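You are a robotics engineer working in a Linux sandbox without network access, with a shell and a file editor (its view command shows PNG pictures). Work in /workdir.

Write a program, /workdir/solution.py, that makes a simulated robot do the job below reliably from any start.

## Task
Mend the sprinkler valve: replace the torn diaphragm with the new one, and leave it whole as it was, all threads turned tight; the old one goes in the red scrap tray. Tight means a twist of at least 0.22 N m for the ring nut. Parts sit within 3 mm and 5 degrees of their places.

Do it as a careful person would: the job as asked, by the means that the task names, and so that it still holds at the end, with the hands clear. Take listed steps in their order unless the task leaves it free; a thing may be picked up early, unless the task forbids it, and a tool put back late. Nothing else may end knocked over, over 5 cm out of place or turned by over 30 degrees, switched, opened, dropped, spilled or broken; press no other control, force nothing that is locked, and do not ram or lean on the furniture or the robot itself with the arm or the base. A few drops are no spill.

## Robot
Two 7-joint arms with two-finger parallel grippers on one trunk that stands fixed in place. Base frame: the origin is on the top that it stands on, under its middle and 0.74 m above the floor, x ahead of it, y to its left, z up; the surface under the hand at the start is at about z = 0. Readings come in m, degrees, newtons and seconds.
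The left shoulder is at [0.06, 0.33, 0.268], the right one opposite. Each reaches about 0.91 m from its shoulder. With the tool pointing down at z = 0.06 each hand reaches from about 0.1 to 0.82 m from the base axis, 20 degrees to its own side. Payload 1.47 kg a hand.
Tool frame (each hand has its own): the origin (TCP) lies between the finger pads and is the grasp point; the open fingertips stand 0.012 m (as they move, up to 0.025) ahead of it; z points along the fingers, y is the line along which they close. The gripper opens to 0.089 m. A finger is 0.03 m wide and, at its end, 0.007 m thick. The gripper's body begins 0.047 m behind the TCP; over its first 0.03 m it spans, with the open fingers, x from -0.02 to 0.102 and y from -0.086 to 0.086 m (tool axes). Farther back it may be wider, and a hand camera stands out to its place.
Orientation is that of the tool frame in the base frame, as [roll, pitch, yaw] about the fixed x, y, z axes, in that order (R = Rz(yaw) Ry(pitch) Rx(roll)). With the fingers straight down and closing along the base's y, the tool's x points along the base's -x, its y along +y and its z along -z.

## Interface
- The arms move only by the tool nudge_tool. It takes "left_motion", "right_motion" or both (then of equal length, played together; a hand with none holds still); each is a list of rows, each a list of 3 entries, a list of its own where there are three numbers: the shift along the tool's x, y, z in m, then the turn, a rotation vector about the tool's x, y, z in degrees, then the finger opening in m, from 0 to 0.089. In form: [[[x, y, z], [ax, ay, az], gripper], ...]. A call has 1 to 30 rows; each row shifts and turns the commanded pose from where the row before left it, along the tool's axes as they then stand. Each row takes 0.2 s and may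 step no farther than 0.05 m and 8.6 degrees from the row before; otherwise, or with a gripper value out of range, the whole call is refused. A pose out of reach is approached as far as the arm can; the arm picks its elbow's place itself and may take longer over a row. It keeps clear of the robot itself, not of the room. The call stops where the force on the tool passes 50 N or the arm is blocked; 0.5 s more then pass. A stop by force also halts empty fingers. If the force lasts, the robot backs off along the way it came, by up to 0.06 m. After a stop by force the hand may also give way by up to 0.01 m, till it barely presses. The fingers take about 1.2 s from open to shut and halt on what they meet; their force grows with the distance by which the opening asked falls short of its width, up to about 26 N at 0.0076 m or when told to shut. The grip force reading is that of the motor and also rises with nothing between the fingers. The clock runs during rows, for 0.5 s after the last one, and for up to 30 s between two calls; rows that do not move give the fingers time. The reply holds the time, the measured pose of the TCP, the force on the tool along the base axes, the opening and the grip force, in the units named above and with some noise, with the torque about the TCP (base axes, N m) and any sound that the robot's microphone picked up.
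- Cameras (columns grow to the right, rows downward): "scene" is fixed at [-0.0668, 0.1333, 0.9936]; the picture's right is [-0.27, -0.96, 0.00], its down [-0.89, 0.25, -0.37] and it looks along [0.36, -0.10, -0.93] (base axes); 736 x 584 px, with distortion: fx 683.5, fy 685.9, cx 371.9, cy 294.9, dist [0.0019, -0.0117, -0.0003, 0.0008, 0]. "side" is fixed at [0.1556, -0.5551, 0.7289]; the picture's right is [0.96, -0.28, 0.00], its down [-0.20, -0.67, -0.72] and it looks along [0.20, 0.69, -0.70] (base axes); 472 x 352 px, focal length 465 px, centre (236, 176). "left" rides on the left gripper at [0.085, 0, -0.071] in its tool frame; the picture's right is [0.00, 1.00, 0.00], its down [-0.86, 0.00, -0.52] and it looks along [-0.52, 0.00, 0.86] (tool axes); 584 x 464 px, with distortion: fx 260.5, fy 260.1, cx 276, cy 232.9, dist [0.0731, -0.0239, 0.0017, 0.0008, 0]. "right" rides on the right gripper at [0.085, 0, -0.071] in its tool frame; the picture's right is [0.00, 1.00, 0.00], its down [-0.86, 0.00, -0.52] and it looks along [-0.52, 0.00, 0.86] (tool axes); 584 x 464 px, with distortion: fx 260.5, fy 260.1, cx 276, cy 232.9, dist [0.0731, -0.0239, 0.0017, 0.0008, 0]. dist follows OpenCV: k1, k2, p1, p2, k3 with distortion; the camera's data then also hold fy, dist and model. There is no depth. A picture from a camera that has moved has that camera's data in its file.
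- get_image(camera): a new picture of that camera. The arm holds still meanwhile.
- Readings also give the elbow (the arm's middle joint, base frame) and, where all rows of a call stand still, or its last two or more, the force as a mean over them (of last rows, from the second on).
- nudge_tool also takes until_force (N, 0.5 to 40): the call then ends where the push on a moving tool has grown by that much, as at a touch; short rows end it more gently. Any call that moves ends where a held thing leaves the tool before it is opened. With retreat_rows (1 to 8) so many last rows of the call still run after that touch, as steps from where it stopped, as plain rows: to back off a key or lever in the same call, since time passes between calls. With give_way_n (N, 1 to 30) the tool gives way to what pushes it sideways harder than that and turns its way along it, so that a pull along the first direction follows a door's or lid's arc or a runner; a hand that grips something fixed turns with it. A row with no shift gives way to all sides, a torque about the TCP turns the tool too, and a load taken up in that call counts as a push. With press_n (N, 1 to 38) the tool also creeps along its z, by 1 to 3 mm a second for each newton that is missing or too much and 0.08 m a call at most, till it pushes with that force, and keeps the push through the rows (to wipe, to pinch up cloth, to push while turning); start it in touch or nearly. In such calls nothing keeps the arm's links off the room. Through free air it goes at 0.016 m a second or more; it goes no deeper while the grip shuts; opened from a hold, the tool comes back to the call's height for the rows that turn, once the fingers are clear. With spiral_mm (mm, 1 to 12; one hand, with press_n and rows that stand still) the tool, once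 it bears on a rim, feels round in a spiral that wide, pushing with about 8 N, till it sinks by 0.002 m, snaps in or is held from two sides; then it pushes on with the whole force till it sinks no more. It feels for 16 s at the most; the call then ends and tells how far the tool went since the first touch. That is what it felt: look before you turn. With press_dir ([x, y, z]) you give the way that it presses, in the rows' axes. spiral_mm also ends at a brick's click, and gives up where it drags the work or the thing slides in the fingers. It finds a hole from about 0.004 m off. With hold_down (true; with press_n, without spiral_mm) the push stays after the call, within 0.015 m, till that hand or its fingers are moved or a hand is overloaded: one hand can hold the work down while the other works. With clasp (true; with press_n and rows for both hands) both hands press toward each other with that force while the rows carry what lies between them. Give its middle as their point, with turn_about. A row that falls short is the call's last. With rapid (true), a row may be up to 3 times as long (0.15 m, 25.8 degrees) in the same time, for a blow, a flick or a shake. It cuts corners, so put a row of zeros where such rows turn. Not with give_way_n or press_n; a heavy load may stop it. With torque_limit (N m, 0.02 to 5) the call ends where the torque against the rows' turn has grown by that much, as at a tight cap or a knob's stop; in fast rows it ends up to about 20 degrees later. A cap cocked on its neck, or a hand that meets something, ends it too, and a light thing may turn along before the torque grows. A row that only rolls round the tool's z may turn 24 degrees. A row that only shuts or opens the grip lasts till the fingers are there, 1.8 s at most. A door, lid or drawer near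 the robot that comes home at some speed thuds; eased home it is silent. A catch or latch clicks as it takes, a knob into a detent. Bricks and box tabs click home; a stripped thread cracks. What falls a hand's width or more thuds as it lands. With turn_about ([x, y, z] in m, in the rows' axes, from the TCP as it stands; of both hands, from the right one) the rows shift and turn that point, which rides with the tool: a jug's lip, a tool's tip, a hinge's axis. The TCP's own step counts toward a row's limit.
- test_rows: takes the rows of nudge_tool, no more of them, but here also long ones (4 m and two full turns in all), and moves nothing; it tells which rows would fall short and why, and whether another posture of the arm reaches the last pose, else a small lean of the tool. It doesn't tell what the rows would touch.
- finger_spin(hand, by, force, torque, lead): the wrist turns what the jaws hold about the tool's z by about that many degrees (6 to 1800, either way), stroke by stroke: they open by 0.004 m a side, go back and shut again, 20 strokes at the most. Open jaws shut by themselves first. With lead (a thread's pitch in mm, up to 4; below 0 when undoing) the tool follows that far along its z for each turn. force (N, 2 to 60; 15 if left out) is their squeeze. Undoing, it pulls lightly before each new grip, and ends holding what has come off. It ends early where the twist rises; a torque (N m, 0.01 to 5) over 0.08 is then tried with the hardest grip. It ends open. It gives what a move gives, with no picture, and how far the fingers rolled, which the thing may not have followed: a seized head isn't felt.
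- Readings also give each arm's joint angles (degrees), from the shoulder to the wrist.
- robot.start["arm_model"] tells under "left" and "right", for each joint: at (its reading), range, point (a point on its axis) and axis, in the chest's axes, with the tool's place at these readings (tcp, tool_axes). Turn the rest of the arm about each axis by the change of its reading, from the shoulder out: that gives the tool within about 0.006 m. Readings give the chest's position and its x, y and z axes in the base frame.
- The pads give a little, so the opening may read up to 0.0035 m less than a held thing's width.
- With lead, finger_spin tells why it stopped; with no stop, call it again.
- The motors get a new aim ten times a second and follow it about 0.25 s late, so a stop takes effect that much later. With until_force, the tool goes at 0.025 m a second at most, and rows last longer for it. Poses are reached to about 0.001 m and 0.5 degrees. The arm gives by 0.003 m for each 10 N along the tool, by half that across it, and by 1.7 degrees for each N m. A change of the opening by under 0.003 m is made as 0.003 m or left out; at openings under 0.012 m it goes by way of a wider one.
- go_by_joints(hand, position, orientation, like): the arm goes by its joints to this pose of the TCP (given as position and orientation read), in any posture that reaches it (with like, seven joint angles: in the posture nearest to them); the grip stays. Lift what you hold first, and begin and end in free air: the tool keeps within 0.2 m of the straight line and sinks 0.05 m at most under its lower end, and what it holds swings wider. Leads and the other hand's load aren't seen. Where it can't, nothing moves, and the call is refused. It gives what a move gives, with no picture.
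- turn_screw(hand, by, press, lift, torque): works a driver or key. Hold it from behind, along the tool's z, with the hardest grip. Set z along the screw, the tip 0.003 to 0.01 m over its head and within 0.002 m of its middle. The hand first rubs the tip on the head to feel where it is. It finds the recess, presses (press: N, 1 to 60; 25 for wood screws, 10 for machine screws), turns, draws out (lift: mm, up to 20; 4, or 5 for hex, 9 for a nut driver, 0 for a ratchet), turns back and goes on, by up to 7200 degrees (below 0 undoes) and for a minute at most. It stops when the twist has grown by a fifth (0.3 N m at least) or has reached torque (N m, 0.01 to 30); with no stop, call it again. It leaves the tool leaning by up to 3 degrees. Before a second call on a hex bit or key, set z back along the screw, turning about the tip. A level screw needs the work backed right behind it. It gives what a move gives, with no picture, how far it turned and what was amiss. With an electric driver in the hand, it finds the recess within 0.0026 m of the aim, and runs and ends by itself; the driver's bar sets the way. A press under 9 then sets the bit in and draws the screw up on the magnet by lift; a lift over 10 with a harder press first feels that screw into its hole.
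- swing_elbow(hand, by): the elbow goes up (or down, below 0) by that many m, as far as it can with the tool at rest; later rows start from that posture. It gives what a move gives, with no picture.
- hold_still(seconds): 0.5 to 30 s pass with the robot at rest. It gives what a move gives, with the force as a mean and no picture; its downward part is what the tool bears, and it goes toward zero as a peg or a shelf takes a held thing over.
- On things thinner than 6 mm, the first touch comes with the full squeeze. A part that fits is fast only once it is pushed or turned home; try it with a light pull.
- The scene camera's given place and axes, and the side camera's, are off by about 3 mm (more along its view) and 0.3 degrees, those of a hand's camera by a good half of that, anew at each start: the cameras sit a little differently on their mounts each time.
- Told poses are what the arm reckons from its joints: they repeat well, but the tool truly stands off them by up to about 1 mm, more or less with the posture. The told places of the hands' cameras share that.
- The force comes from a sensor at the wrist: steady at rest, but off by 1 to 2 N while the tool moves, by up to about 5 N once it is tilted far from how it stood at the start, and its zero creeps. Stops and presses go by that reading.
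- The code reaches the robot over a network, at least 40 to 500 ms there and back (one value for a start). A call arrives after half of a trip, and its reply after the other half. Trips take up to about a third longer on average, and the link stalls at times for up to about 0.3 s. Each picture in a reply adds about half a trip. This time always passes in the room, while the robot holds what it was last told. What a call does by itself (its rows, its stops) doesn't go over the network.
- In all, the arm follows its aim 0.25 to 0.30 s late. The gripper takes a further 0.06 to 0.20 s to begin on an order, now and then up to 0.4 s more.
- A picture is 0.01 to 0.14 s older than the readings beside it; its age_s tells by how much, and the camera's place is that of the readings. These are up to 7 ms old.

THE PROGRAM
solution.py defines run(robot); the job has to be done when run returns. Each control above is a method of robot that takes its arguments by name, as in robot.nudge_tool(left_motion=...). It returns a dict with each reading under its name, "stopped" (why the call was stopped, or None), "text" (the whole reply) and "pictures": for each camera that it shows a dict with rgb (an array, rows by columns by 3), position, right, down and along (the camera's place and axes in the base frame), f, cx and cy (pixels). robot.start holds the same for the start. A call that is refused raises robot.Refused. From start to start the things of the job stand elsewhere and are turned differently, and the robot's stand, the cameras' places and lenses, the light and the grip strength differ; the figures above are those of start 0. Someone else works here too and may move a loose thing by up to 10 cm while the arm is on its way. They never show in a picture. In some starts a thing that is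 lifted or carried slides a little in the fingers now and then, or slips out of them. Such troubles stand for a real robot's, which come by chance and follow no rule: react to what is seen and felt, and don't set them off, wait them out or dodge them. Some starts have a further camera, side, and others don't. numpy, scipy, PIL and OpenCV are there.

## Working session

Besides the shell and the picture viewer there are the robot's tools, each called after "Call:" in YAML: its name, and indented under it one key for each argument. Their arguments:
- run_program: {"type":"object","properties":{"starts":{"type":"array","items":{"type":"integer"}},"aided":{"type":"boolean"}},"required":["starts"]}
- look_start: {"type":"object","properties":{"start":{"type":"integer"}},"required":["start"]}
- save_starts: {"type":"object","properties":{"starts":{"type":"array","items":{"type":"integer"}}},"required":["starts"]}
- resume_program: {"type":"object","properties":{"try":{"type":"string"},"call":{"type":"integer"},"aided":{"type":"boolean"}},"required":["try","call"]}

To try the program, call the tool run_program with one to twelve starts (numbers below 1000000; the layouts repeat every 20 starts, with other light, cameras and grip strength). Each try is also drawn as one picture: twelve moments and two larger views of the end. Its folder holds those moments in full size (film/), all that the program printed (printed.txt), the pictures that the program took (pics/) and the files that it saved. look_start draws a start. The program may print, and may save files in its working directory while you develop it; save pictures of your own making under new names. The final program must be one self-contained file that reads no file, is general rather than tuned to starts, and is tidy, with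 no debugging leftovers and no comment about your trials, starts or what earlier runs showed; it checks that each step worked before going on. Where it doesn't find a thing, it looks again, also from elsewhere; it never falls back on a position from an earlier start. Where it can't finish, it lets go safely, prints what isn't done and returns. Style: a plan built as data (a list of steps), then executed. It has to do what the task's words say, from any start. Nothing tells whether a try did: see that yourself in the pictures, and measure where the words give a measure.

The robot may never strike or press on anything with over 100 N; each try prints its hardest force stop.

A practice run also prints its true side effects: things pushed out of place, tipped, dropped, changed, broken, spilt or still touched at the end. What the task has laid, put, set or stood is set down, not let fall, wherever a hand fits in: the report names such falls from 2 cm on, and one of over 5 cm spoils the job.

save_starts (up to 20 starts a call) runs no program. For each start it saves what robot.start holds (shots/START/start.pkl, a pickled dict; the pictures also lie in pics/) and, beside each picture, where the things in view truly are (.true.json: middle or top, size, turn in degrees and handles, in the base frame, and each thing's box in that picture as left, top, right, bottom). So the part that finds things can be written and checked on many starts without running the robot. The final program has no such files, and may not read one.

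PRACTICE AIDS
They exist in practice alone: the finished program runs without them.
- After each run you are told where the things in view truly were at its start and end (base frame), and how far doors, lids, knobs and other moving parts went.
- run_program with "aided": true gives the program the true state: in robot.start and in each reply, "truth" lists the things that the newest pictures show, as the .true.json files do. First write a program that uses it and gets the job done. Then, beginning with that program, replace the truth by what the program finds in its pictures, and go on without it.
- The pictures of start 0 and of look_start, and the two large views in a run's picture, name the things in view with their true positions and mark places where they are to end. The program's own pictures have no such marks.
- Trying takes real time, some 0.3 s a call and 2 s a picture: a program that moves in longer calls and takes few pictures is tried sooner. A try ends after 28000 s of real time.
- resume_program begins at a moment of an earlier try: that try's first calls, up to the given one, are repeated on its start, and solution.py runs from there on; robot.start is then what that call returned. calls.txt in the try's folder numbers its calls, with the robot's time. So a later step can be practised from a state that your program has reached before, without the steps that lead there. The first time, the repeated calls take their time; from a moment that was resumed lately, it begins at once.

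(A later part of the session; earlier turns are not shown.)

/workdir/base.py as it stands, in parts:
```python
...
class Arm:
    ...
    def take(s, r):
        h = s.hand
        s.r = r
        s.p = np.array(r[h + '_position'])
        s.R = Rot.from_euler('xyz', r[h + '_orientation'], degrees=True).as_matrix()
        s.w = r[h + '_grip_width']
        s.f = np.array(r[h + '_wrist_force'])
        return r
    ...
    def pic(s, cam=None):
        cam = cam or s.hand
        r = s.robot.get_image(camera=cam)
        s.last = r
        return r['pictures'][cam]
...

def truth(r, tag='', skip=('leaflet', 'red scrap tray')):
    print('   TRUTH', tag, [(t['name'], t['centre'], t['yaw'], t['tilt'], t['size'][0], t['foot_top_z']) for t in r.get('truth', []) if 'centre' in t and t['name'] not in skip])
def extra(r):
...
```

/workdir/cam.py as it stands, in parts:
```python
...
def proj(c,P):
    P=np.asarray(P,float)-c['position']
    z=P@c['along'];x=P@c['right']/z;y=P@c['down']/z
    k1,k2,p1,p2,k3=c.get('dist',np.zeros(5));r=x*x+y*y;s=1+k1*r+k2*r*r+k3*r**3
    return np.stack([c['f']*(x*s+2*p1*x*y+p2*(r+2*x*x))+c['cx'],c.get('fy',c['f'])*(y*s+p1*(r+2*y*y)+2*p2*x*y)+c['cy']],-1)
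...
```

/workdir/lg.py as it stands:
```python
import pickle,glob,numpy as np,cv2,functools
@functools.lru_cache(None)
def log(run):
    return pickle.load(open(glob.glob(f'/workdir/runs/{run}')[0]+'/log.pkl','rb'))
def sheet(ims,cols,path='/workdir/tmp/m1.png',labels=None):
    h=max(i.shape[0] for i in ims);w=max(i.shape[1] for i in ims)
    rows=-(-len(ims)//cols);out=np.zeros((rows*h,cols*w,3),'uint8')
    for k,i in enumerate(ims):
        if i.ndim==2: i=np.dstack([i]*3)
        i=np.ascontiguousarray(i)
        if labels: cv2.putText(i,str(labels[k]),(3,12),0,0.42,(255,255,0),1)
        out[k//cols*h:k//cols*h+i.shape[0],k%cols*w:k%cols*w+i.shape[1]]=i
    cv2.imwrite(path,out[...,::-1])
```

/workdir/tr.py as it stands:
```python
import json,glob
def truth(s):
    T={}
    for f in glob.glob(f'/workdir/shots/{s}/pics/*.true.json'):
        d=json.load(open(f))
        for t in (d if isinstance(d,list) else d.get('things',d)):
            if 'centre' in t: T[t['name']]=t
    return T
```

View /workdir/tmp/m1.png

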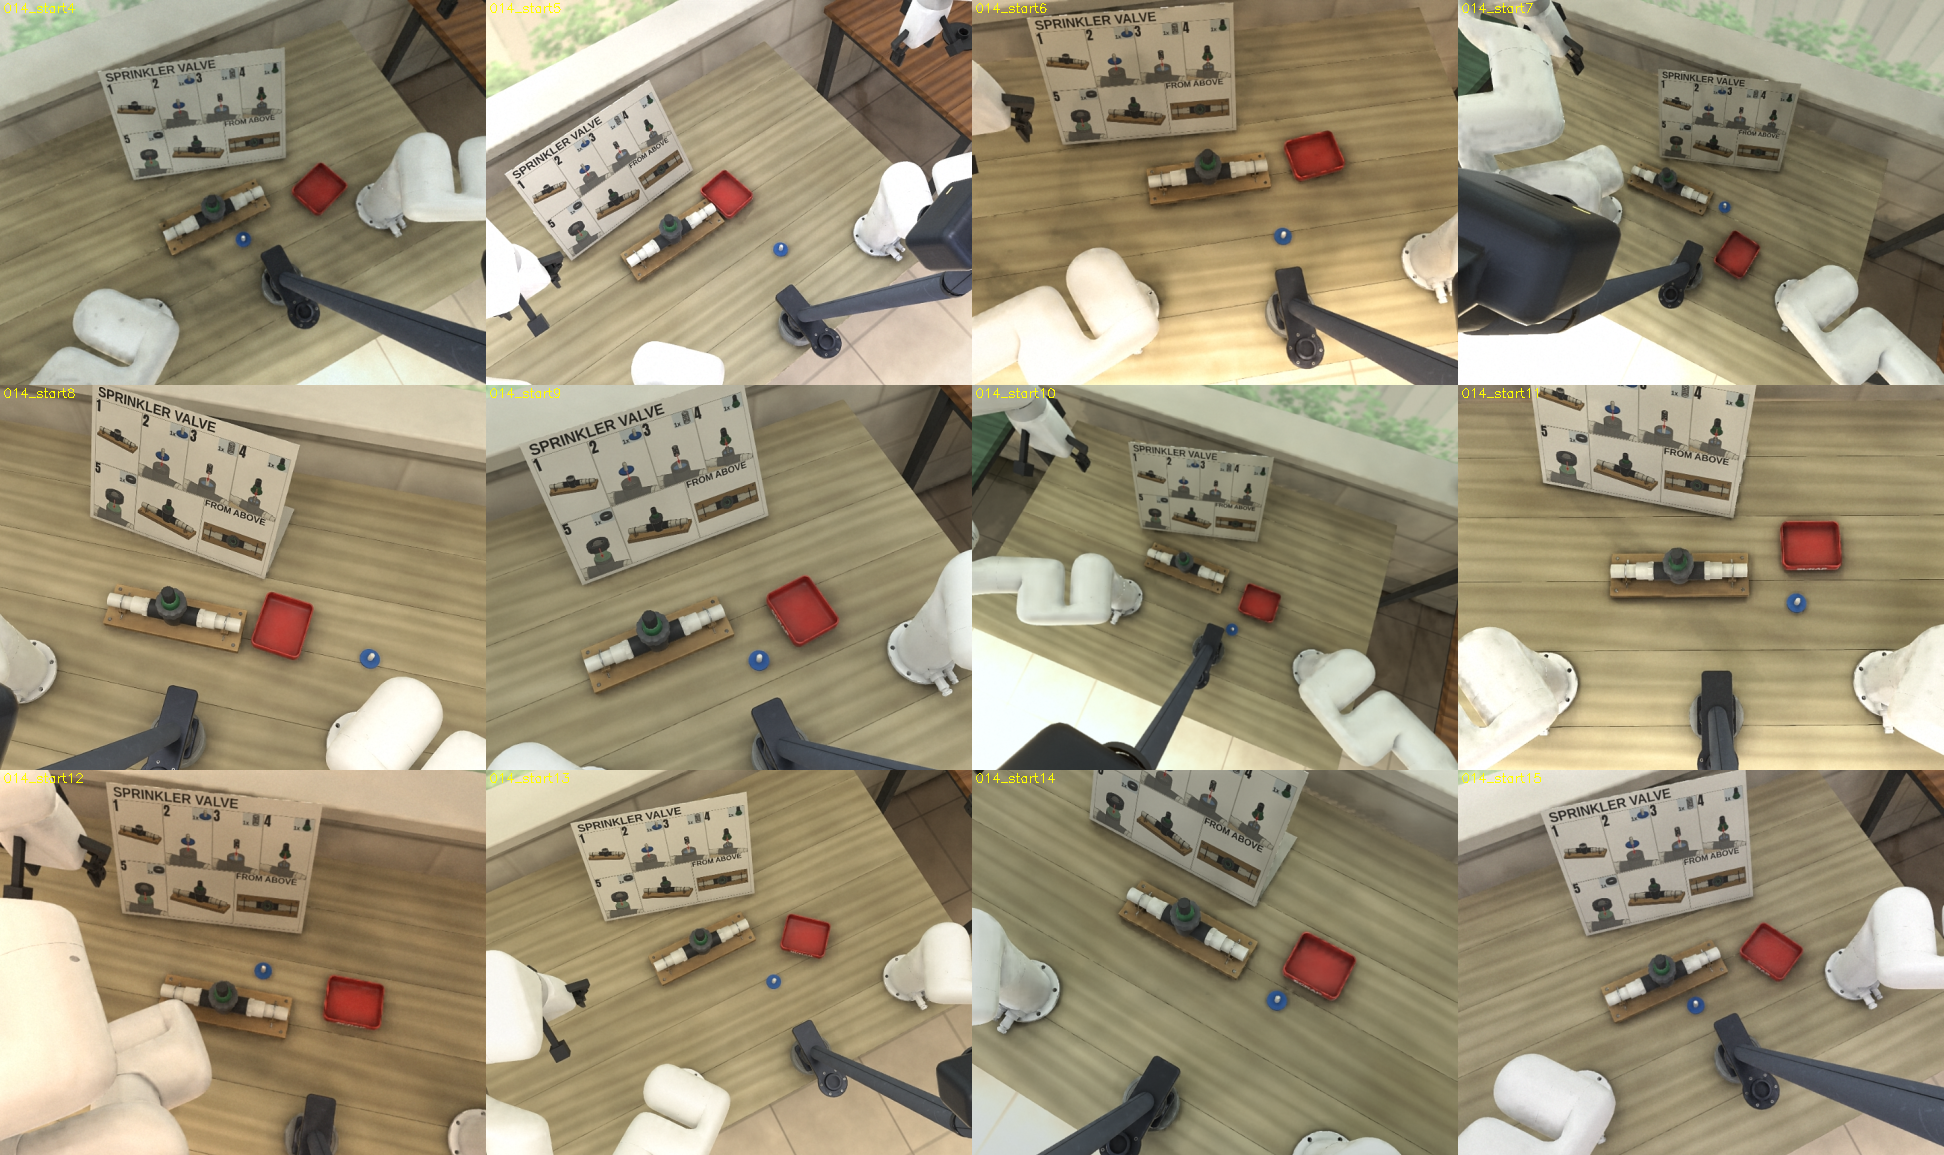

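```bash
cd /workdir; python3 -c "
from lg import *
import glob,os
N=dict(nut='ring nut', bonnet='valve bonnet', spring='valve spring', old='torn diaphragm', new='new diaphragm')
for r in sorted(glob.glob('runs/01[34]*')):
    r=os.path.basename(r)
    if r in('014_start7','014_start12','013_start4'): continue
    prev=None
    for e in log(r):
        if ':' not in e['tag']: continue
        k,t=e['tag'].split(':')
        if k in N and e['held']==N[k] and t in('free','gripped','lifted','up','carried','low','hover'):
            T=[x for x in e['truth'] if x['name']==N[k]]
            if not T: print(r,e['tag'],'not seen');continue
            o=1000*e['R'].T@(np.array(T[0]['centre'])-e['p'])
            if t not in('free','gripped') and prev is not None and (np.linalg.norm(o-prev)>1.8 or T[0]['tilt']>1): print(r,e['tag'],prev.round(1),o.round(1),T[0]['tilt'],e['w'])
            prev=o
"; grep -h "put \[" runs/014*/printed.txt | awk '{print $1,$NF}' | sort | uniq -c; grep -h "  in t" runs/014*/printed.txt | cut -c1-120 | head -30
```

```text
013_start1 spring:low not seen
013_start1 spring:gripped not seen
013_start1 spring:lifted [ 0.3  0.1 26.1] [ 0.3 -0.6 22.6] 0 0.016
013_start2 nut:low [-0.   0.4 15.7] [ 0.4 -0.1 21. ] 0 0.0588
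014_start10 bonnet:up [-0.  -0.1 31.6] [  1.1  -1.  135.4] 0 0.0
014_start10 bonnet:hover [  1.1  -1.  135.4] [-0.  -0.8 81.5] 0 0.0416
014_start11 nut:lifted [ 0.4  0.1 15.4] [ 0.4  0.5 15.4] 2 0.0588
014_start11 nut:carried [ 0.4  0.5 15.4] [-0.3  0.1 16.3] 2 0.0588
014_start11 nut:low [-0.3  0.1 16.3] [-0.1  0.4 15.6] 2 0.0588
014_start4 nut:carried [-0.7 -1.8 16.9] [ 0.8  0.2 17.2] 0 0.0588
     20 bonnet 0
     10 new 0
     10 nut 0
     10 old 0
     20 spring 0
  in t 192.4 p [0.2306, 0.1706, 0.1093] err [-0.5  0.3 -0. ] [ 0. -0. -0.] F [-0.5, 0.1, 0.4] T [0.06, -0.06, 0.0] w 0.0
  in t 221.5 p [0.2291, 0.1701, 0.1086] err [ 0.4 -0.1 -0. ] [-0.  0. -0.] F [-0.7, -0.2, -0.1] T [0.04, -0.09, 0.0] w 0
  in t 269.2 p [0.2303, 0.1699, 0.138] err [ 0.3 -0.1  0. ] [-0.2 -0.1 -0. ] F [-1.3, 0.0, 0.5] T [0.07, -0.06, -0.01] w
  in t 300.3 p [0.2295, 0.1703, 0.106] err [-0.5  0.3  0. ] [ 0.1  0.1 -0.1] F [-0.5, -0.3, 0.1] T [0.06, -0.06, -0.01] 
  in t 166.0 p [0.2801, 0.0699, 0.1085] err [ 0.1 -0.1 -0. ] [-0.1 -0.   0.1] F [0.3, 0.3, 0.5] T [-0.04, 0.05, 0.0] w 0
  in t 188.0 p [0.2801, 0.0694, 0.1083] err [ 0.1 -0.6  0. ] [-0.   0.1  0.1] F [0.1, 0.3, 1.3] T [-0.06, 0.03, 0.0] w 0
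  in t 211.7 p [0.2807, 0.0694, 0.1381] err [ 0.7 -0.6 -0. ] [ 0.1  0.4 -0. ] F [-0.2, 0.2, 0.7] T [0.03, 0.0, 0.01] w 0
  in t 243.8 p [0.2797, 0.0701, 0.1062] err [-0.3  0.1  0. ] [ 0.1 -0.1  0. ] F [0.1, 0.2, 0.5] T [-0.04, 0.04, 0.0] w 0
  in t 156.2 p [0.3797, 0.1193, 0.1092] err [-0.3 -0.7 -0. ] [ 0.  -0.1  0.1] F [0.9, 0.3, 0.1] T [-0.06, 0.11, 0.01] w 
  in t 177.7 p [0.3796, 0.1207, 0.1083] err [-0.4  0.7 -0. ] [-0.1 -0.1  0.1] F [1.0, 0.4, 0.1] T [-0.07, 0.13, 0.01] w 
  in t 201.0 p [0.3802, 0.1194, 0.1386] err [ 0.2 -0.6 -0. ] [0.3 0.1 0.3] F [0.7, 0.6, 0.6] T [-0.09, 0.09, 0.01] w 0.0
  in t 225.0 p [0.38, 0.1197, 0.1057] err [ 0.  -0.3  0. ] [ 0.1 -0.1 -0.2] F [1.3, -0.1, 0.6] T [-0.04, 0.13, 0.01] w 0
  in t 145.0 p [0.3289, 0.1201, 0.109] err [ 0.2 -0.2 -0. ] [ 0.  -0.  -0.1] F [0.3, -0.1, 0.3] T [0.05, 0.04, 0.0] w 0.
  in t 165.5 p [0.3296, 0.12, 0.1095] err [-0.4 -0.  -0. ] [-0.2 -0.1 -0. ] F [0.2, -0.5, -0.2] T [0.08, 0.03, 0.01] w 0
  in t 186.8 p [0.3299, 0.1197, 0.1381] err [-0.1 -0.3 -0. ] [-0.1 -0.1 -0. ] F [0.2, 0.2, 0.3] T [0.09, 0.04, 0.01] w 0
  in t 209.4 p [0.3301, 0.1201, 0.106] err [ 0.1  0.1 -0. ] [ 0.2 -0.4  0. ] F [0.1, 2.3, 0.1] T [-0.6, 0.06, 0.05] w 0.
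  in t 155.3 p [0.2299, 0.0699, 0.1083] err [-0.1 -0.1  0. ] [ 0.1  0.1 -0.1] F [-0.1, 0.4, 0.4] T [0.01, 0.02, 0.01] w 
  in t 177.8 p [0.2304, 0.0692, 0.1089] err [ 0.4 -0.8 -0. ] [ 0.1  0.1 -0.1] F [-0.3, -0.3, 0.9] T [0.06, -0.03, 0.0] w
  in t 200.4 p [0.2301, 0.0697, 0.1383] err [ 0.1 -0.3  0. ] [ 0.3 -0.2  0. ] F [-0.1, 0.4, 0.6] T [-0.04, 0.0, 0.0] w 0
  in t 225.3 p [0.23, 0.0703, 0.1059] err [ 0.   0.3 -0. ] [ 0. -0. -0.] F [-0.2, -0.1, 0.4] T [0.05, -0.02, 0.01] w 0.0
  in t 154.6 p [0.2295, 0.0696, 0.1094] err [-0.5 -0.4  0. ] [0.  0.2 0. ] F [-0.6, -0.3, 0.5] T [0.04, -0.07, 0.0] w 0.
  in t 177.1 p [0.2302, 0.0695, 0.1085] err [ 0.2 -0.5  0. ] [-0.2  0.  -0. ] F [-0.5, 0.3, 0.6] T [0.0, -0.02, 0.01] w 
  in t 199.6 p [0.2291, 0.0692, 0.1381] err [-0.3  0.5 -0. ] [-0.2 -0.1 -0. ] F [-0.3, -0.1, 0.6] T [0.06, 0.02, 0.01] w
  in t 224.7 p [0.2295, 0.0694, 0.1059] err [-0.3  0.7 -0. ] [0.1 0.  0. ] F [-1.2, 0.0, -0.7] T [0.04, 0.05, 0.0] w 0.0
  in t 156.7 p [0.38, 0.1202, 0.1087] err [ 0.   0.2 -0. ] [-0.1  0.  -0. ] F [0.2, 0.2, 0.3] T [0.0, 0.04, 0.01] w 0.00
  in t 180.1 p [0.3801, 0.1196, 0.1087] err [ 0.1 -0.4  0. ] [ 0.1  0.2 -0. ] F [0.2, 0.1, 0.3] T [0.01, 0.04, 0.01] w 0
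  in t 203.4 p [0.3802, 0.1194, 0.1383] err [ 0.2 -0.6 -0. ] [ 0.  -0.1  0.2] F [0.0, 0.1, 0.1] T [-0.01, 0.01, 0.0] w 0
  in t 229.7 p [0.3798, 0.1202, 0.1068] err [-0.2  0.2  0. ] [ 0.  -0.  -0.2] F [0.4, 0.0, 0.5] T [0.07, 0.06, 0.0] w 0.
  in t 160.7 p [0.3297, 0.1198, 0.1082] err [-0.3 -0.2 -0. ] [0.  0.  0.4] F [0.1, -0.5, 0.8] T [0.07, 0.06, 0.02] w 0.0
  in t 181.8 p [0.3303, 0.1196, 0.1087] err [ 0.3 -0.4 -0. ] [0.  0.  0.4] F [-0.4, -0.1, 1.9] T [0.08, 0.02, 0.01] w 0.
```

```bash
cd /workdir
cat > t1.py <<'E'
from lg import *
import cam
def feats(rgb):
    g=np.log(cv2.GaussianBlur(rgb.astype('float32'),(0,0),0.7)+6)
    return np.dstack([g[...,0]-g[...,1],g[...,2]-g[...,1],g.mean(2)])
def wood(F):
    X=F[::4,::4].reshape(-1,3); m=np.array([0.08,-0.32])
    for bw in (0.12,0.08,0.05,0.04,0.03,0.03):
        w=np.exp(-((X[:,:2]-m)**2).sum(1)/2/bw**2); m=w@X[:,:2]/w.sum()
    return np.array([*m,w@X[:,2]/w.sum()])
if __name__=='__main__':
  for r in ['013_start%d'%s for s in (1,2,3)]+['014_start%d'%s for s in range(4,16)]:
    L=log(r)
    W=np.array([wood(feats(e['pic']['rgb'])) for e in L[1::3] if e['pic']['rgb'].shape[0]==464])
    print(r,'scene',wood(feats(L[0]['pic']['rgb'])).round(2),'hand',W.mean(0).round(2),W.std(0).round(3),W.min(0).round(2),W.max(0).round(2))
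E
python3 t1.py
```

```text
013_start1 scene [ 0.12 -0.3   5.03] hand [ 0.15 -0.31  4.7 ] [0.006 0.007 0.057] [ 0.13 -0.32  4.61] [ 0.15 -0.29  4.9 ]
013_start2 scene [ 0.07 -0.25  4.88] hand [ 0.07 -0.23  4.84] [0.006 0.006 0.068] [ 0.05 -0.23  4.72] [ 0.08 -0.22  5.01]
013_start3 scene [ 0.09 -0.32  4.94] hand [ 0.13 -0.34  4.77] [0.003 0.005 0.059] [ 0.12 -0.35  4.66] [ 0.13 -0.33  4.9 ]
014_start4 scene [ 0.06 -0.26  4.75] hand [ 0.12 -0.29  4.83] [0.003 0.008 0.06 ] [ 0.11 -0.3   4.72] [ 0.12 -0.27  4.93]
014_start5 scene [ 0.07 -0.2   5.1 ] hand [ 0.08 -0.21  4.98] [0.012 0.009 0.114] [ 0.05 -0.21  4.81] [ 0.1  -0.19  5.26]
014_start6 scene [ 0.15 -0.36  4.82] hand [ 0.15 -0.38  4.82] [0.004 0.006 0.088] [ 0.15 -0.38  4.68] [ 0.16 -0.36  4.94]
014_start7 scene [ 0.06 -0.27  4.77] hand [ 0.07 -0.28  4.74] [0.    0.003 0.013] [ 0.07 -0.28  4.73] [ 0.07 -0.27  4.76]
014_start8 scene [ 0.11 -0.29  4.93] hand [ 0.12 -0.29  4.76] [0.022 0.051 0.464] [ 0.   -0.31  2.41] [ 0.13 -0.02  4.99]
014_start9 scene [ 0.06 -0.25  4.9 ] hand [ 0.11 -0.27  4.87] [0.005 0.005 0.062] [ 0.1  -0.28  4.71] [ 0.12 -0.26  4.98]
014_start10 scene [ 0.06 -0.3   4.76] hand [ 0.13 -0.34  4.81] [0.01  0.017 0.07 ] [ 0.1  -0.35  4.69] [ 0.14 -0.25  4.96]
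014_start11 scene [ 0.08 -0.28  4.98] hand [ 0.06 -0.27  4.84] [0.003 0.004 0.061] [ 0.06 -0.27  4.7 ] [ 0.07 -0.25  4.95]
014_start12 scene [ 0.18 -0.35  4.76] hand [ 0.1  -0.3   5.01] [0.001 0.004 0.05 ] [ 0.1  -0.31  4.93] [ 0.1 -0.3  5.1]
014_start13 scene [ 0.1  -0.31  4.92] hand [ 0.12 -0.31  5.04] [0.004 0.005 0.054] [ 0.11 -0.32  4.88] [ 0.12 -0.29  5.17]
014_start14 scene [ 0.04 -0.26  4.83] hand [ 0.09 -0.29  4.99] [0.005 0.006 0.072] [ 0.08 -0.31  4.87] [ 0.1  -0.28  5.13]
014_start15 scene [ 0.08 -0.22  4.9 ] hand [ 0.09 -0.21  4.85] [0.006 0.006 0.062] [ 0.08 -0.22  4.7 ] [ 0.1  -0.19  4.95]
```

```bash
cd /workdir; cat > t2.py <<'E'
from lg import *
import cam
N=dict(nut='ring nut', bonnet='valve bonnet', spring='valve spring', old='torn diaphragm', new='new diaphragm')
def crop(e,P,half=70,sc=4,curves=()):
    u=cam.proj(e['pic'],P).round().astype(int)
    pad=cv2.copyMakeBorder(e['pic']['rgb'],half,half,half,half,0)
    im=pad[u[1]:u[1]+2*half,u[0]:u[0]+2*half]
    im=cv2.resize((255*(im/255.)**0.7).astype('uint8'),None,fx=sc,fy=sc,interpolation=cv2.INTER_CUBIC)
    for C in curves:
        for q in (cam.proj(e['pic'],C)-u+half+.5)*sc-.5: cv2.circle(im,tuple(int(round(t)) for t in q),1,(255,255,0),-1)
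    return im
if __name__=='__main__':
  ims=[];lab=[]
  for r in ('014_start9','014_start5','014_start13'):
    L=log(r)
    for tag,n in (('valve',0),('bonnet:after',0),('bonnet:open',1),('spring:open',-1),('spring:after',0)):
        e=[e for e in L if e['tag']==tag][n]
        k='bonnet' if tag=='valve' else tag.split(':')[0]
        t=[t for t in e['truth'] if t['name']==N[k]][0]
        ims.append(crop(e,np.array(t['centre']),half=64 if k!='spring' else 32,sc=3 if k!='spring' else 6)); lab.append(r[4:]+' '+tag)
  sheet(ims,5,labels=lab)
E
python3 t2.py
```

```text
(no output)
```

View /workdir/tmp/m1.png

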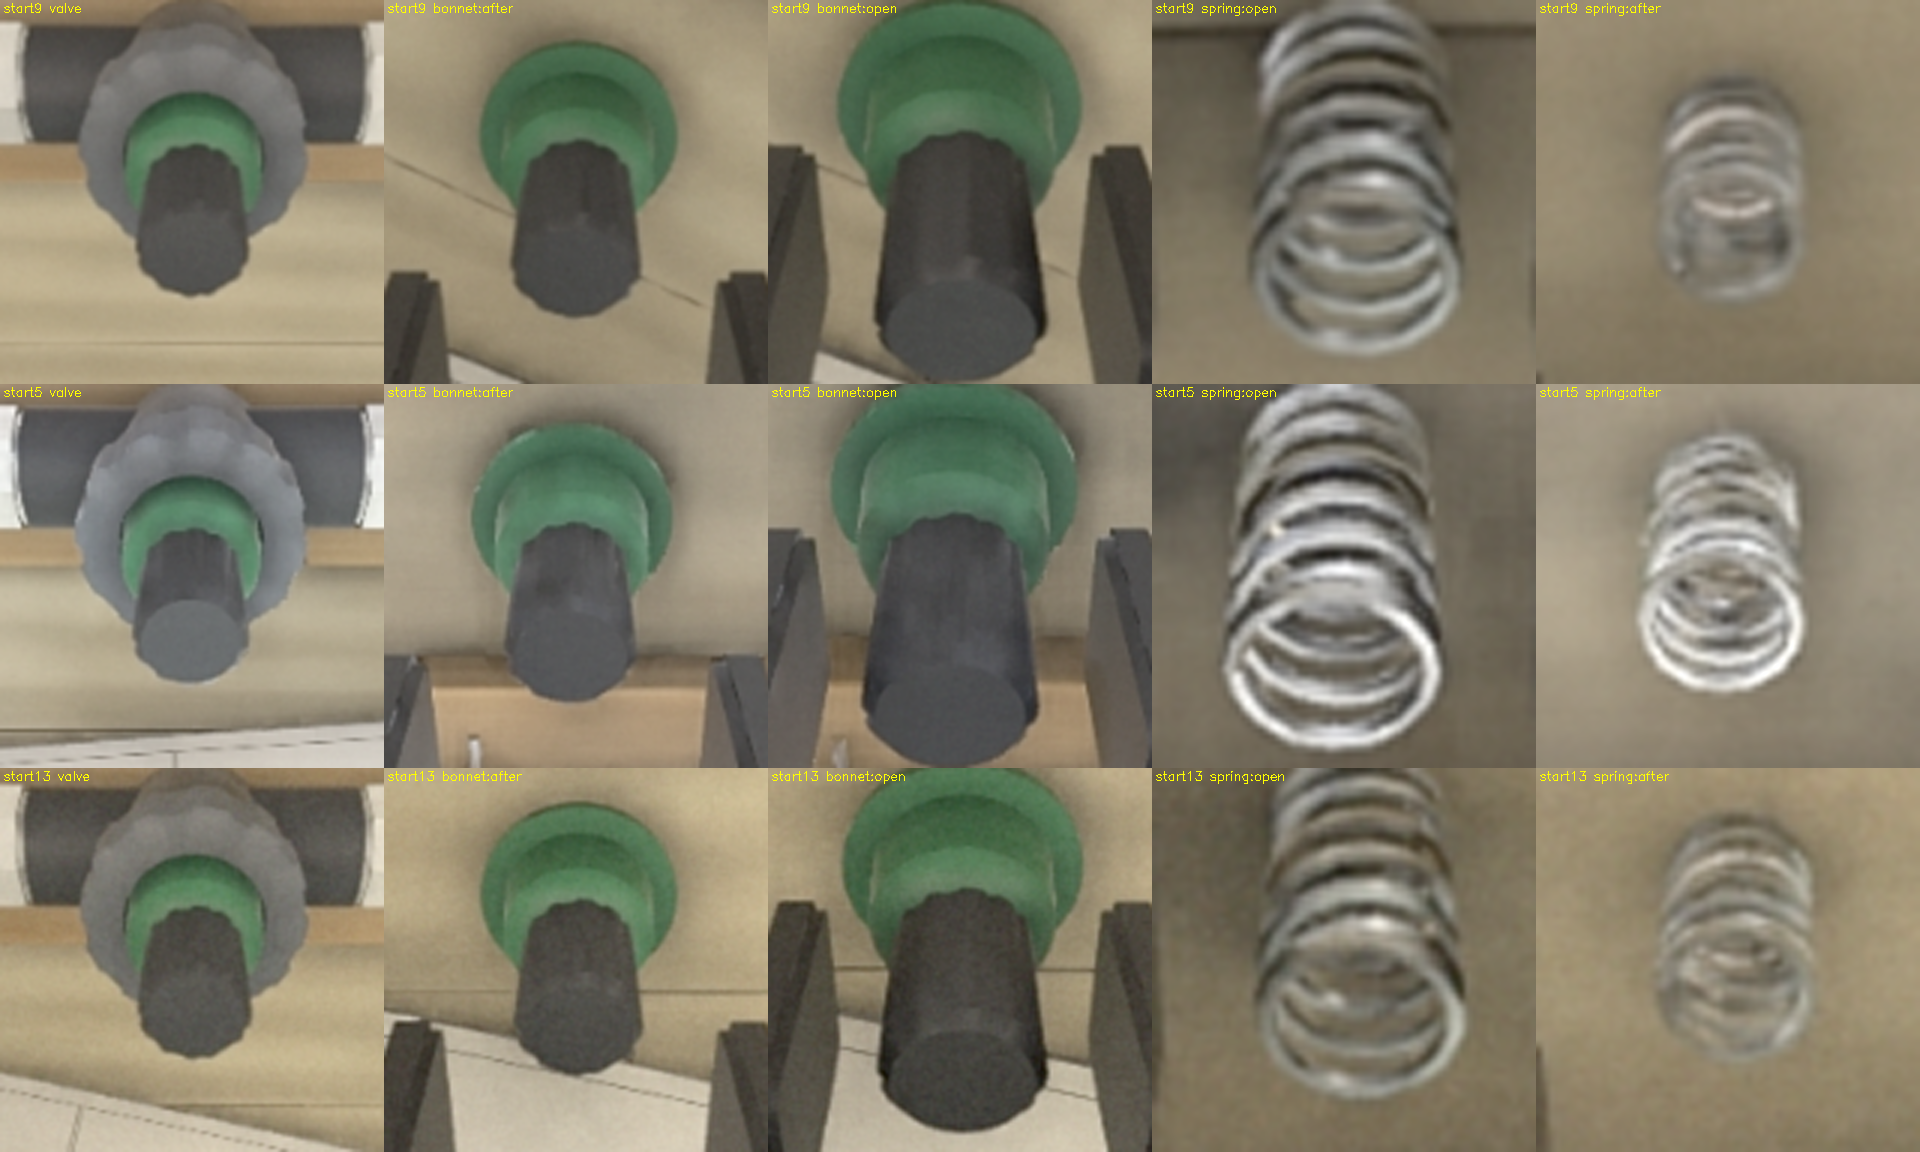

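```bash
cd /workdir; cat > t3.py <<'E'
from t2 import *
from t1 import feats,wood
import matplotlib; matplotlib.use('Agg'); import matplotlib.pyplot as plt
R=['013_start%d'%s for s in (1,2,3)]+['014_start%d'%s for s in (4,5,6,8,9,10,11,13,14,15)]
S={}
def add(name,F,pic,P):
    u=cam.proj(pic,P).round().astype(int); ok=(u[:,0]>0)&(u[:,0]<F.shape[1])&(u[:,1]>0)&(u[:,1]<(F.shape[0] if F.shape[0]>500 else 255))
    S.setdefault(name,[]).append(F[u[ok,1],u[ok,0]])
for r in R:
    for e in log(r):
        if not e['tag'].endswith(('far','hover','after','survey','high','valve')) or e['held']: continue
        F=feats(e['pic']['rgb']); F-=wood(F); pic=e['pic']
        for t in e['truth']:
            if 'centre' not in t: continue
            c=t['centre']; z=t['foot_top_z'][0]; n=t['name']
            a=np.arctan2(*(pic['position'][:2]-c[:2])[::-1])+np.linspace(-1,1,6)
            arc=lambda rr,h: np.stack([c[0]+rr*np.cos(a),c[1]+rr*np.sin(a),z+h+0*a],1)
            if n=='new diaphragm' and z<.01: add('blue',F,pic,arc(.013,.004)); add('wood',F,pic,arc(.03,0)); add('stem',F,pic,arc(0,.026)[:2])
            if n=='ring nut' and z<.01: add('grey',F,pic,arc(.023,.019)); add('greyside',F,pic,arc(.029,.01)); add('wood',F,pic,arc(.04,0))
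            if n=='valve bonnet':
                add('green',F,pic,arc(.0165,.022)); add('sol',F,pic,arc(.005,.063))
                if z>.05:
                    add('white',F,pic,np.array([[c[0],c[1]+y,.053] for y in (-.08,.08,.125,-.125)])); add('black',F,pic,np.array([[c[0]-.003,c[1]+y,.055] for y in (-.045,.045)]))
                    if pic['position'][0]<c[0]: add('board',F,pic,np.array([[c[0]-.036,c[1]+y,.012] for y in (-.06,.06,-.08,.08)]))
            if n=='valve spring' and z<.01: add('spring',F,pic,arc(.004,.014)); add('wood',F,pic,arc(.018,0))
            if n=='torn diaphragm' and z<.01: add('old',F,pic,arc(.014,.004))
            if n=='red scrap tray': add('red',F,pic,arc(.035,-z+.004))
fig,ax=plt.subplots(1,3,figsize=(19,8))
for n,X in S.items():
    X=np.concatenate(X); print(n,len(X),np.percentile(X,[5,50,95],axis=0).T.round(2).tolist())
    X=X[np.random.permutation(len(X))[:500]]
    ax[0].plot(X[:,0],X[:,1],'.',ms=3,label=n); ax[1].plot(X[:,0],X[:,1],'.',ms=3); ax[2].plot(X[:,1],X[:,2],'.',ms=3)
ax[1].set_xlim(-.4,.3);ax[1].set_ylim(-.3,.5);ax[2].set_xlim(-.3,.6)
ax[0].legend(markerscale=5); plt.tight_layout(); plt.savefig('tmp/m1.png',dpi=90)
E
python3 t3.py
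```

```text
Traceback (most recent call last):
  File "/workdir/t3.py", line 3, in <module>
    import matplotlib; matplotlib.use('Agg'); import matplotlib.pyplot as plt
    ^^^^^^^^^^^^^^^^^
ModuleNotFoundError: No module named 'matplotlib'
```

```bash
cd /workdir; python3 - <<'E'
s=open('t3.py').read()
s=s.replace("import matplotlib; matplotlib.use('Agg'); import matplotlib.pyplot as plt\n","")
s=s[:s.index('fig,ax')]+'''
pickle.dump(S,open('tmp/samples.pkl','wb'))
P=[np.full((620,620,3),255,'uint8') for _ in range(3)]
col=dict(blue=(0,0,255),wood=(200,170,0),stem=(255,150,255),grey=(120,120,120),greyside=(0,200,200),green=(0,160,0),sol=(0,0,0),white=(255,0,255),black=(80,0,120),board=(160,80,0),spring=(100,180,255),old=(0,255,0),red=(255,0,0))
for k,(n,X) in enumerate(S.items()):
    X=np.concatenate(X); print(n,len(X),np.percentile(X,[2,50,98],axis=0).T.round(2).tolist())
    X=X[np.random.permutation(len(X))[:600]]
    cv2.putText(P[0],n,(480,20+18*k),0,.55,col[n],2)
    for p,(i,j,a,b,c,d) in zip(P,((0,1,-1.4,1.6,-.6,1.4),(0,1,-.4,.3,-.3,.5),(1,2,-.3,.6,-2.2,1.))):
        for x in X: cv2.circle(p,(int((x[i]-a)/(b-a)*620),int((d-x[j])/(d-c)*620)),1,col[n],-1)
        cv2.line(p,(int(-a/(b-a)*620),0),(int(-a/(b-a)*620),620),(200,200,200));cv2.line(p,(0,int(d/(d-c)*620)),(620,int(d/(d-c)*620)),(200,200,200))
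sheet(P,3)
'''
open('t3.py','w').write(s)
E
python3 t3.py; nproc; python3 -c "import cv2,scipy,numpy;print(cv2.__version__,scipy.__version__,numpy.__version__)"
```

```text
blue 625 [[-0.66, -0.59, -0.0], [0.02, 0.75, 0.79], [-0.74, -0.37, -0.12]]
wood 2551 [[-0.1, 0.0, 0.02], [-0.03, 0.01, 0.3], [-0.63, -0.1, 0.12]]
stem 172 [[-0.47, -0.08, 0.0], [-0.01, 0.2, 0.64], [-0.56, 0.4, 0.61]]
green 1143 [[-0.67, -0.55, -0.2], [-0.22, -0.12, 0.14], [-1.09, -0.75, -0.45]]
sol 847 [[-0.13, -0.1, -0.06], [0.15, 0.23, 0.26], [-1.01, -0.74, -0.46]]
white 325 [[-0.1, -0.08, -0.06], [0.16, 0.18, 0.22], [0.27, 0.46, 0.58]]
black 162 [[-0.11, -0.08, -0.06], [0.17, 0.22, 0.25], [-0.98, -0.76, -0.13]]
board 363 [[0.1, 0.12, 0.15], [-0.15, -0.11, -0.06], [-0.42, -0.21, -0.04]]
red 802 [[-0.08, 0.83, 0.98], [0.05, 0.13, 0.2], [-0.89, -0.44, 0.41]]
grey 1211 [[-0.12, -0.1, -0.07], [0.19, 0.25, 0.27], [-0.5, -0.27, -0.13]]
greyside 1250 [[-0.11, -0.07, 0.01], [0.01, 0.19, 0.27], [-1.14, -0.75, -0.24]]
spring 550 [[-0.11, -0.05, 0.01], [-0.0, 0.14, 0.24], [-1.0, -0.29, 0.34]]
old 283 [[-0.07, -0.04, 0.12], [-0.01, 0.15, 0.19], [-0.93, -0.17, 0.04]]
2
4.12.0 1.16.1 2.3.5
```

View /workdir/tmp/m1.png

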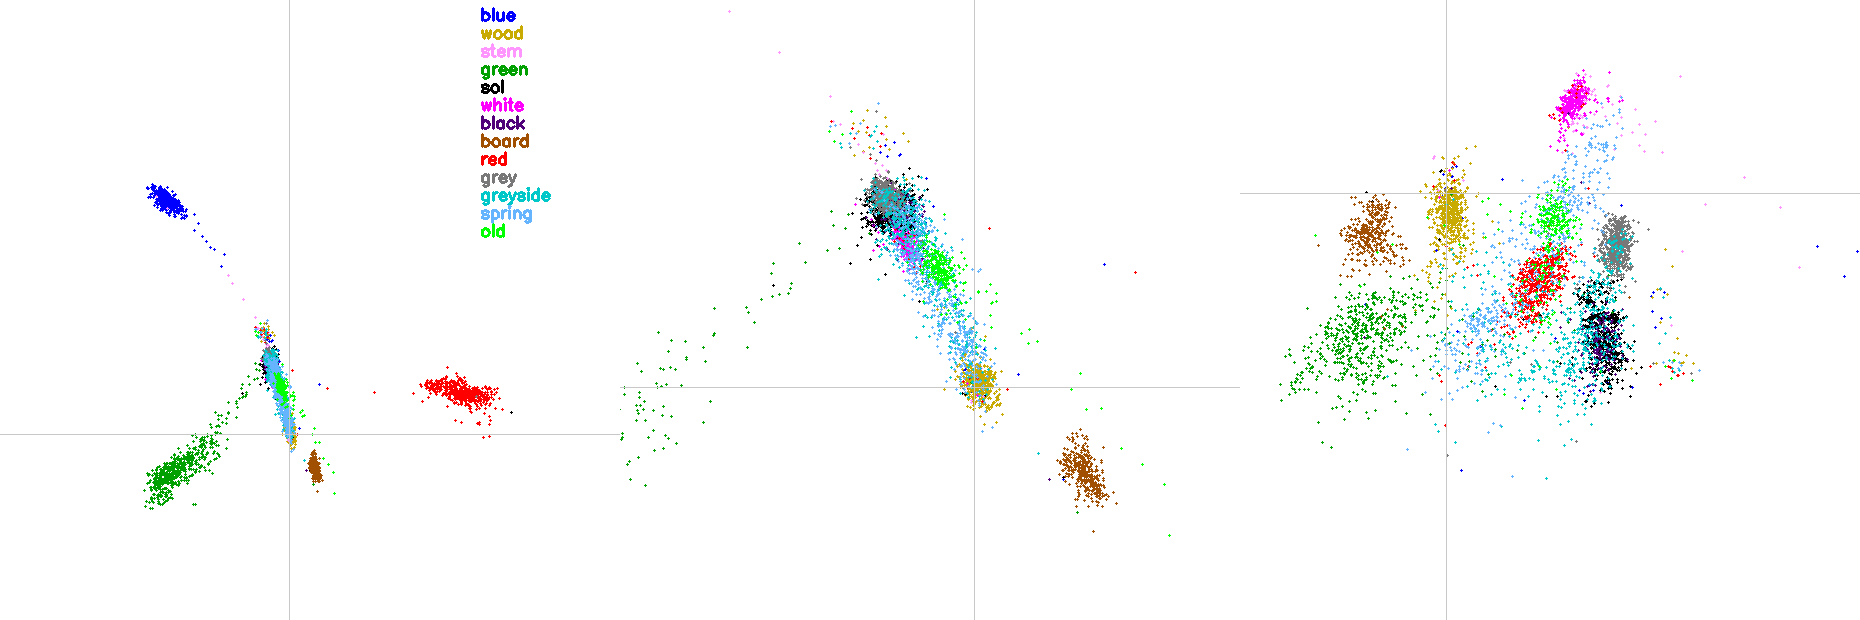

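```bash
cd /workdir
cat > vis.py <<'E'
import math

import cv2
import numpy as np
from scipy.spatial.transform import Rotation

UP = np.array([0.0, 0.0, 1.0])


def turn(axis, degrees):
    return Rotation.from_euler(axis, degrees, degrees=True).as_matrix()


def drum(radius, low, high, top_radius=None):
    a = np.linspace(0, 2 * np.pi, 32, endpoint=False)
    return np.vstack([np.column_stack([r * np.cos(a), r * np.sin(a), np.full_like(a, z)])
                      for r, z in ((radius, low), (top_radius or radius, high))])


def pipe(radius, start, end):
    return drum(radius, start, end)[:, [0, 2, 1]] + 0.037 * UP


def box(xs, ys, zs):
    return np.array([[x, y, z] for x in xs for y in ys for z in zs])


BODY = [("board", box((-0.045, 0.045), (-0.14, 0.14), (0.0, 0.012))),
        ("white", pipe(0.0175, -0.14, 0.14)),
        ("dark", pipe(0.0195, -0.052, 0.052)),
        ("dark", drum(0.0255, 0.037, 0.081))]
NUT = [("dark", drum(0.029, 0.0, 0.019)), ("hole", drum(0.018, 0.019, 0.019))]
BONNET = [("green", drum(0.0235, 0.0, 0.004)), ("green", drum(0.017, 0.004, 0.021)),
          ("green", drum(0.017, 0.021, 0.027, 0.012)), ("dark", drum(0.012, 0.027, 0.063))]
SPRING = [("coil", drum(0.008, 0.0, 0.025))]
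NEW = [("blue", drum(0.0195, 0.0, 0.004)), ("white", drum(0.0042, 0.004, 0.027))]
TRAY = [("red", box((-0.06, 0.06), (-0.05, 0.05), (0.0, 0.026)))]


def gripper(opening):
    tip = 0.012 + 0.013 * math.sqrt(max(0.0, 1 - (opening / 0.089) ** 2))
    h = opening / 2
    solids = [box((-0.02, 0.102), (-0.086, 0.086), (-0.077, -0.047))]
    for side in (-1, 1):
        end = box((-0.015, 0.015), (side * h, side * (h + 0.007)), (tip,))
        knuckle = box((-0.015, 0.015), (side * h, side * (h + 0.02)), (tip - 0.04,))
        root = box((-0.018, 0.018), (side * 0.01, side * (0.055 + h * 0.7)), (-0.047,))
        solids += [np.vstack([end, knuckle]), np.vstack([knuckle, root])]
    return solids
E
cat > t4.py <<'E'
from lg import *
import cam,sys
from vis import *
def over(e,solids,box,sc):
    x0,y0,x1,y1=box
    im=cv2.resize((255*(e['pic']['rgb'][y0:y1,x0:x1]/255.)**0.6).astype('uint8'),None,fx=sc,fy=sc,interpolation=cv2.INTER_CUBIC)
    for P in solids:
        u=(cam.proj(e['pic'],P)-[x0,y0]+.5)*sc-.5
        cv2.polylines(im,[cv2.convexHull((u*16).astype('int32'))],True,(255,0,255),1,cv2.LINE_AA,4)
    return im
def T(e,n):
    t=[t for t in e['truth'] if t['name']==n][0]; return np.array([*t['centre'][:2],t['foot_top_z'][0]])
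if __name__=='__main__':
    L=log('014_start9'); g=lambda tag,n=0:[e for e in L if e['tag']==tag][n]
    G=lambda e:[P@e['R'].T+e['p'] for P in gripper(e['w'])[1:]]
    V=np.array([.28,.12,0]); ims=[]
    e=g('valve'); ims.append(over(e,[P+V for _,P in BODY]+[P+V+.072*UP for _,P in NUT]+[P+V+.075*UP for _,P in BONNET]+G(e),(0,100,584,464),1.6))
    e=g('bonnet:open',1); ims.append(over(e,[P+T(e,'valve bonnet') for _,P in BONNET]+G(e),(0,100,584,464),1.6))
    e=g('spring:hover',1); ims.append(over(e,[P+V for _,P in BODY]+[P+T(e,'ring nut') for _,P in NUT]+[P+T(e,'valve spring') for _,P in SPRING]+G(e),(0,100,584,464),1.6))
    e=g('nut:open'); ims.append(over(e,[P+T(e,'ring nut') for _,P in NUT]+G(e),(0,100,584,464),1.6))
    sheet(ims,2)
E
python3 t4.py
```

```text
(no output)
```

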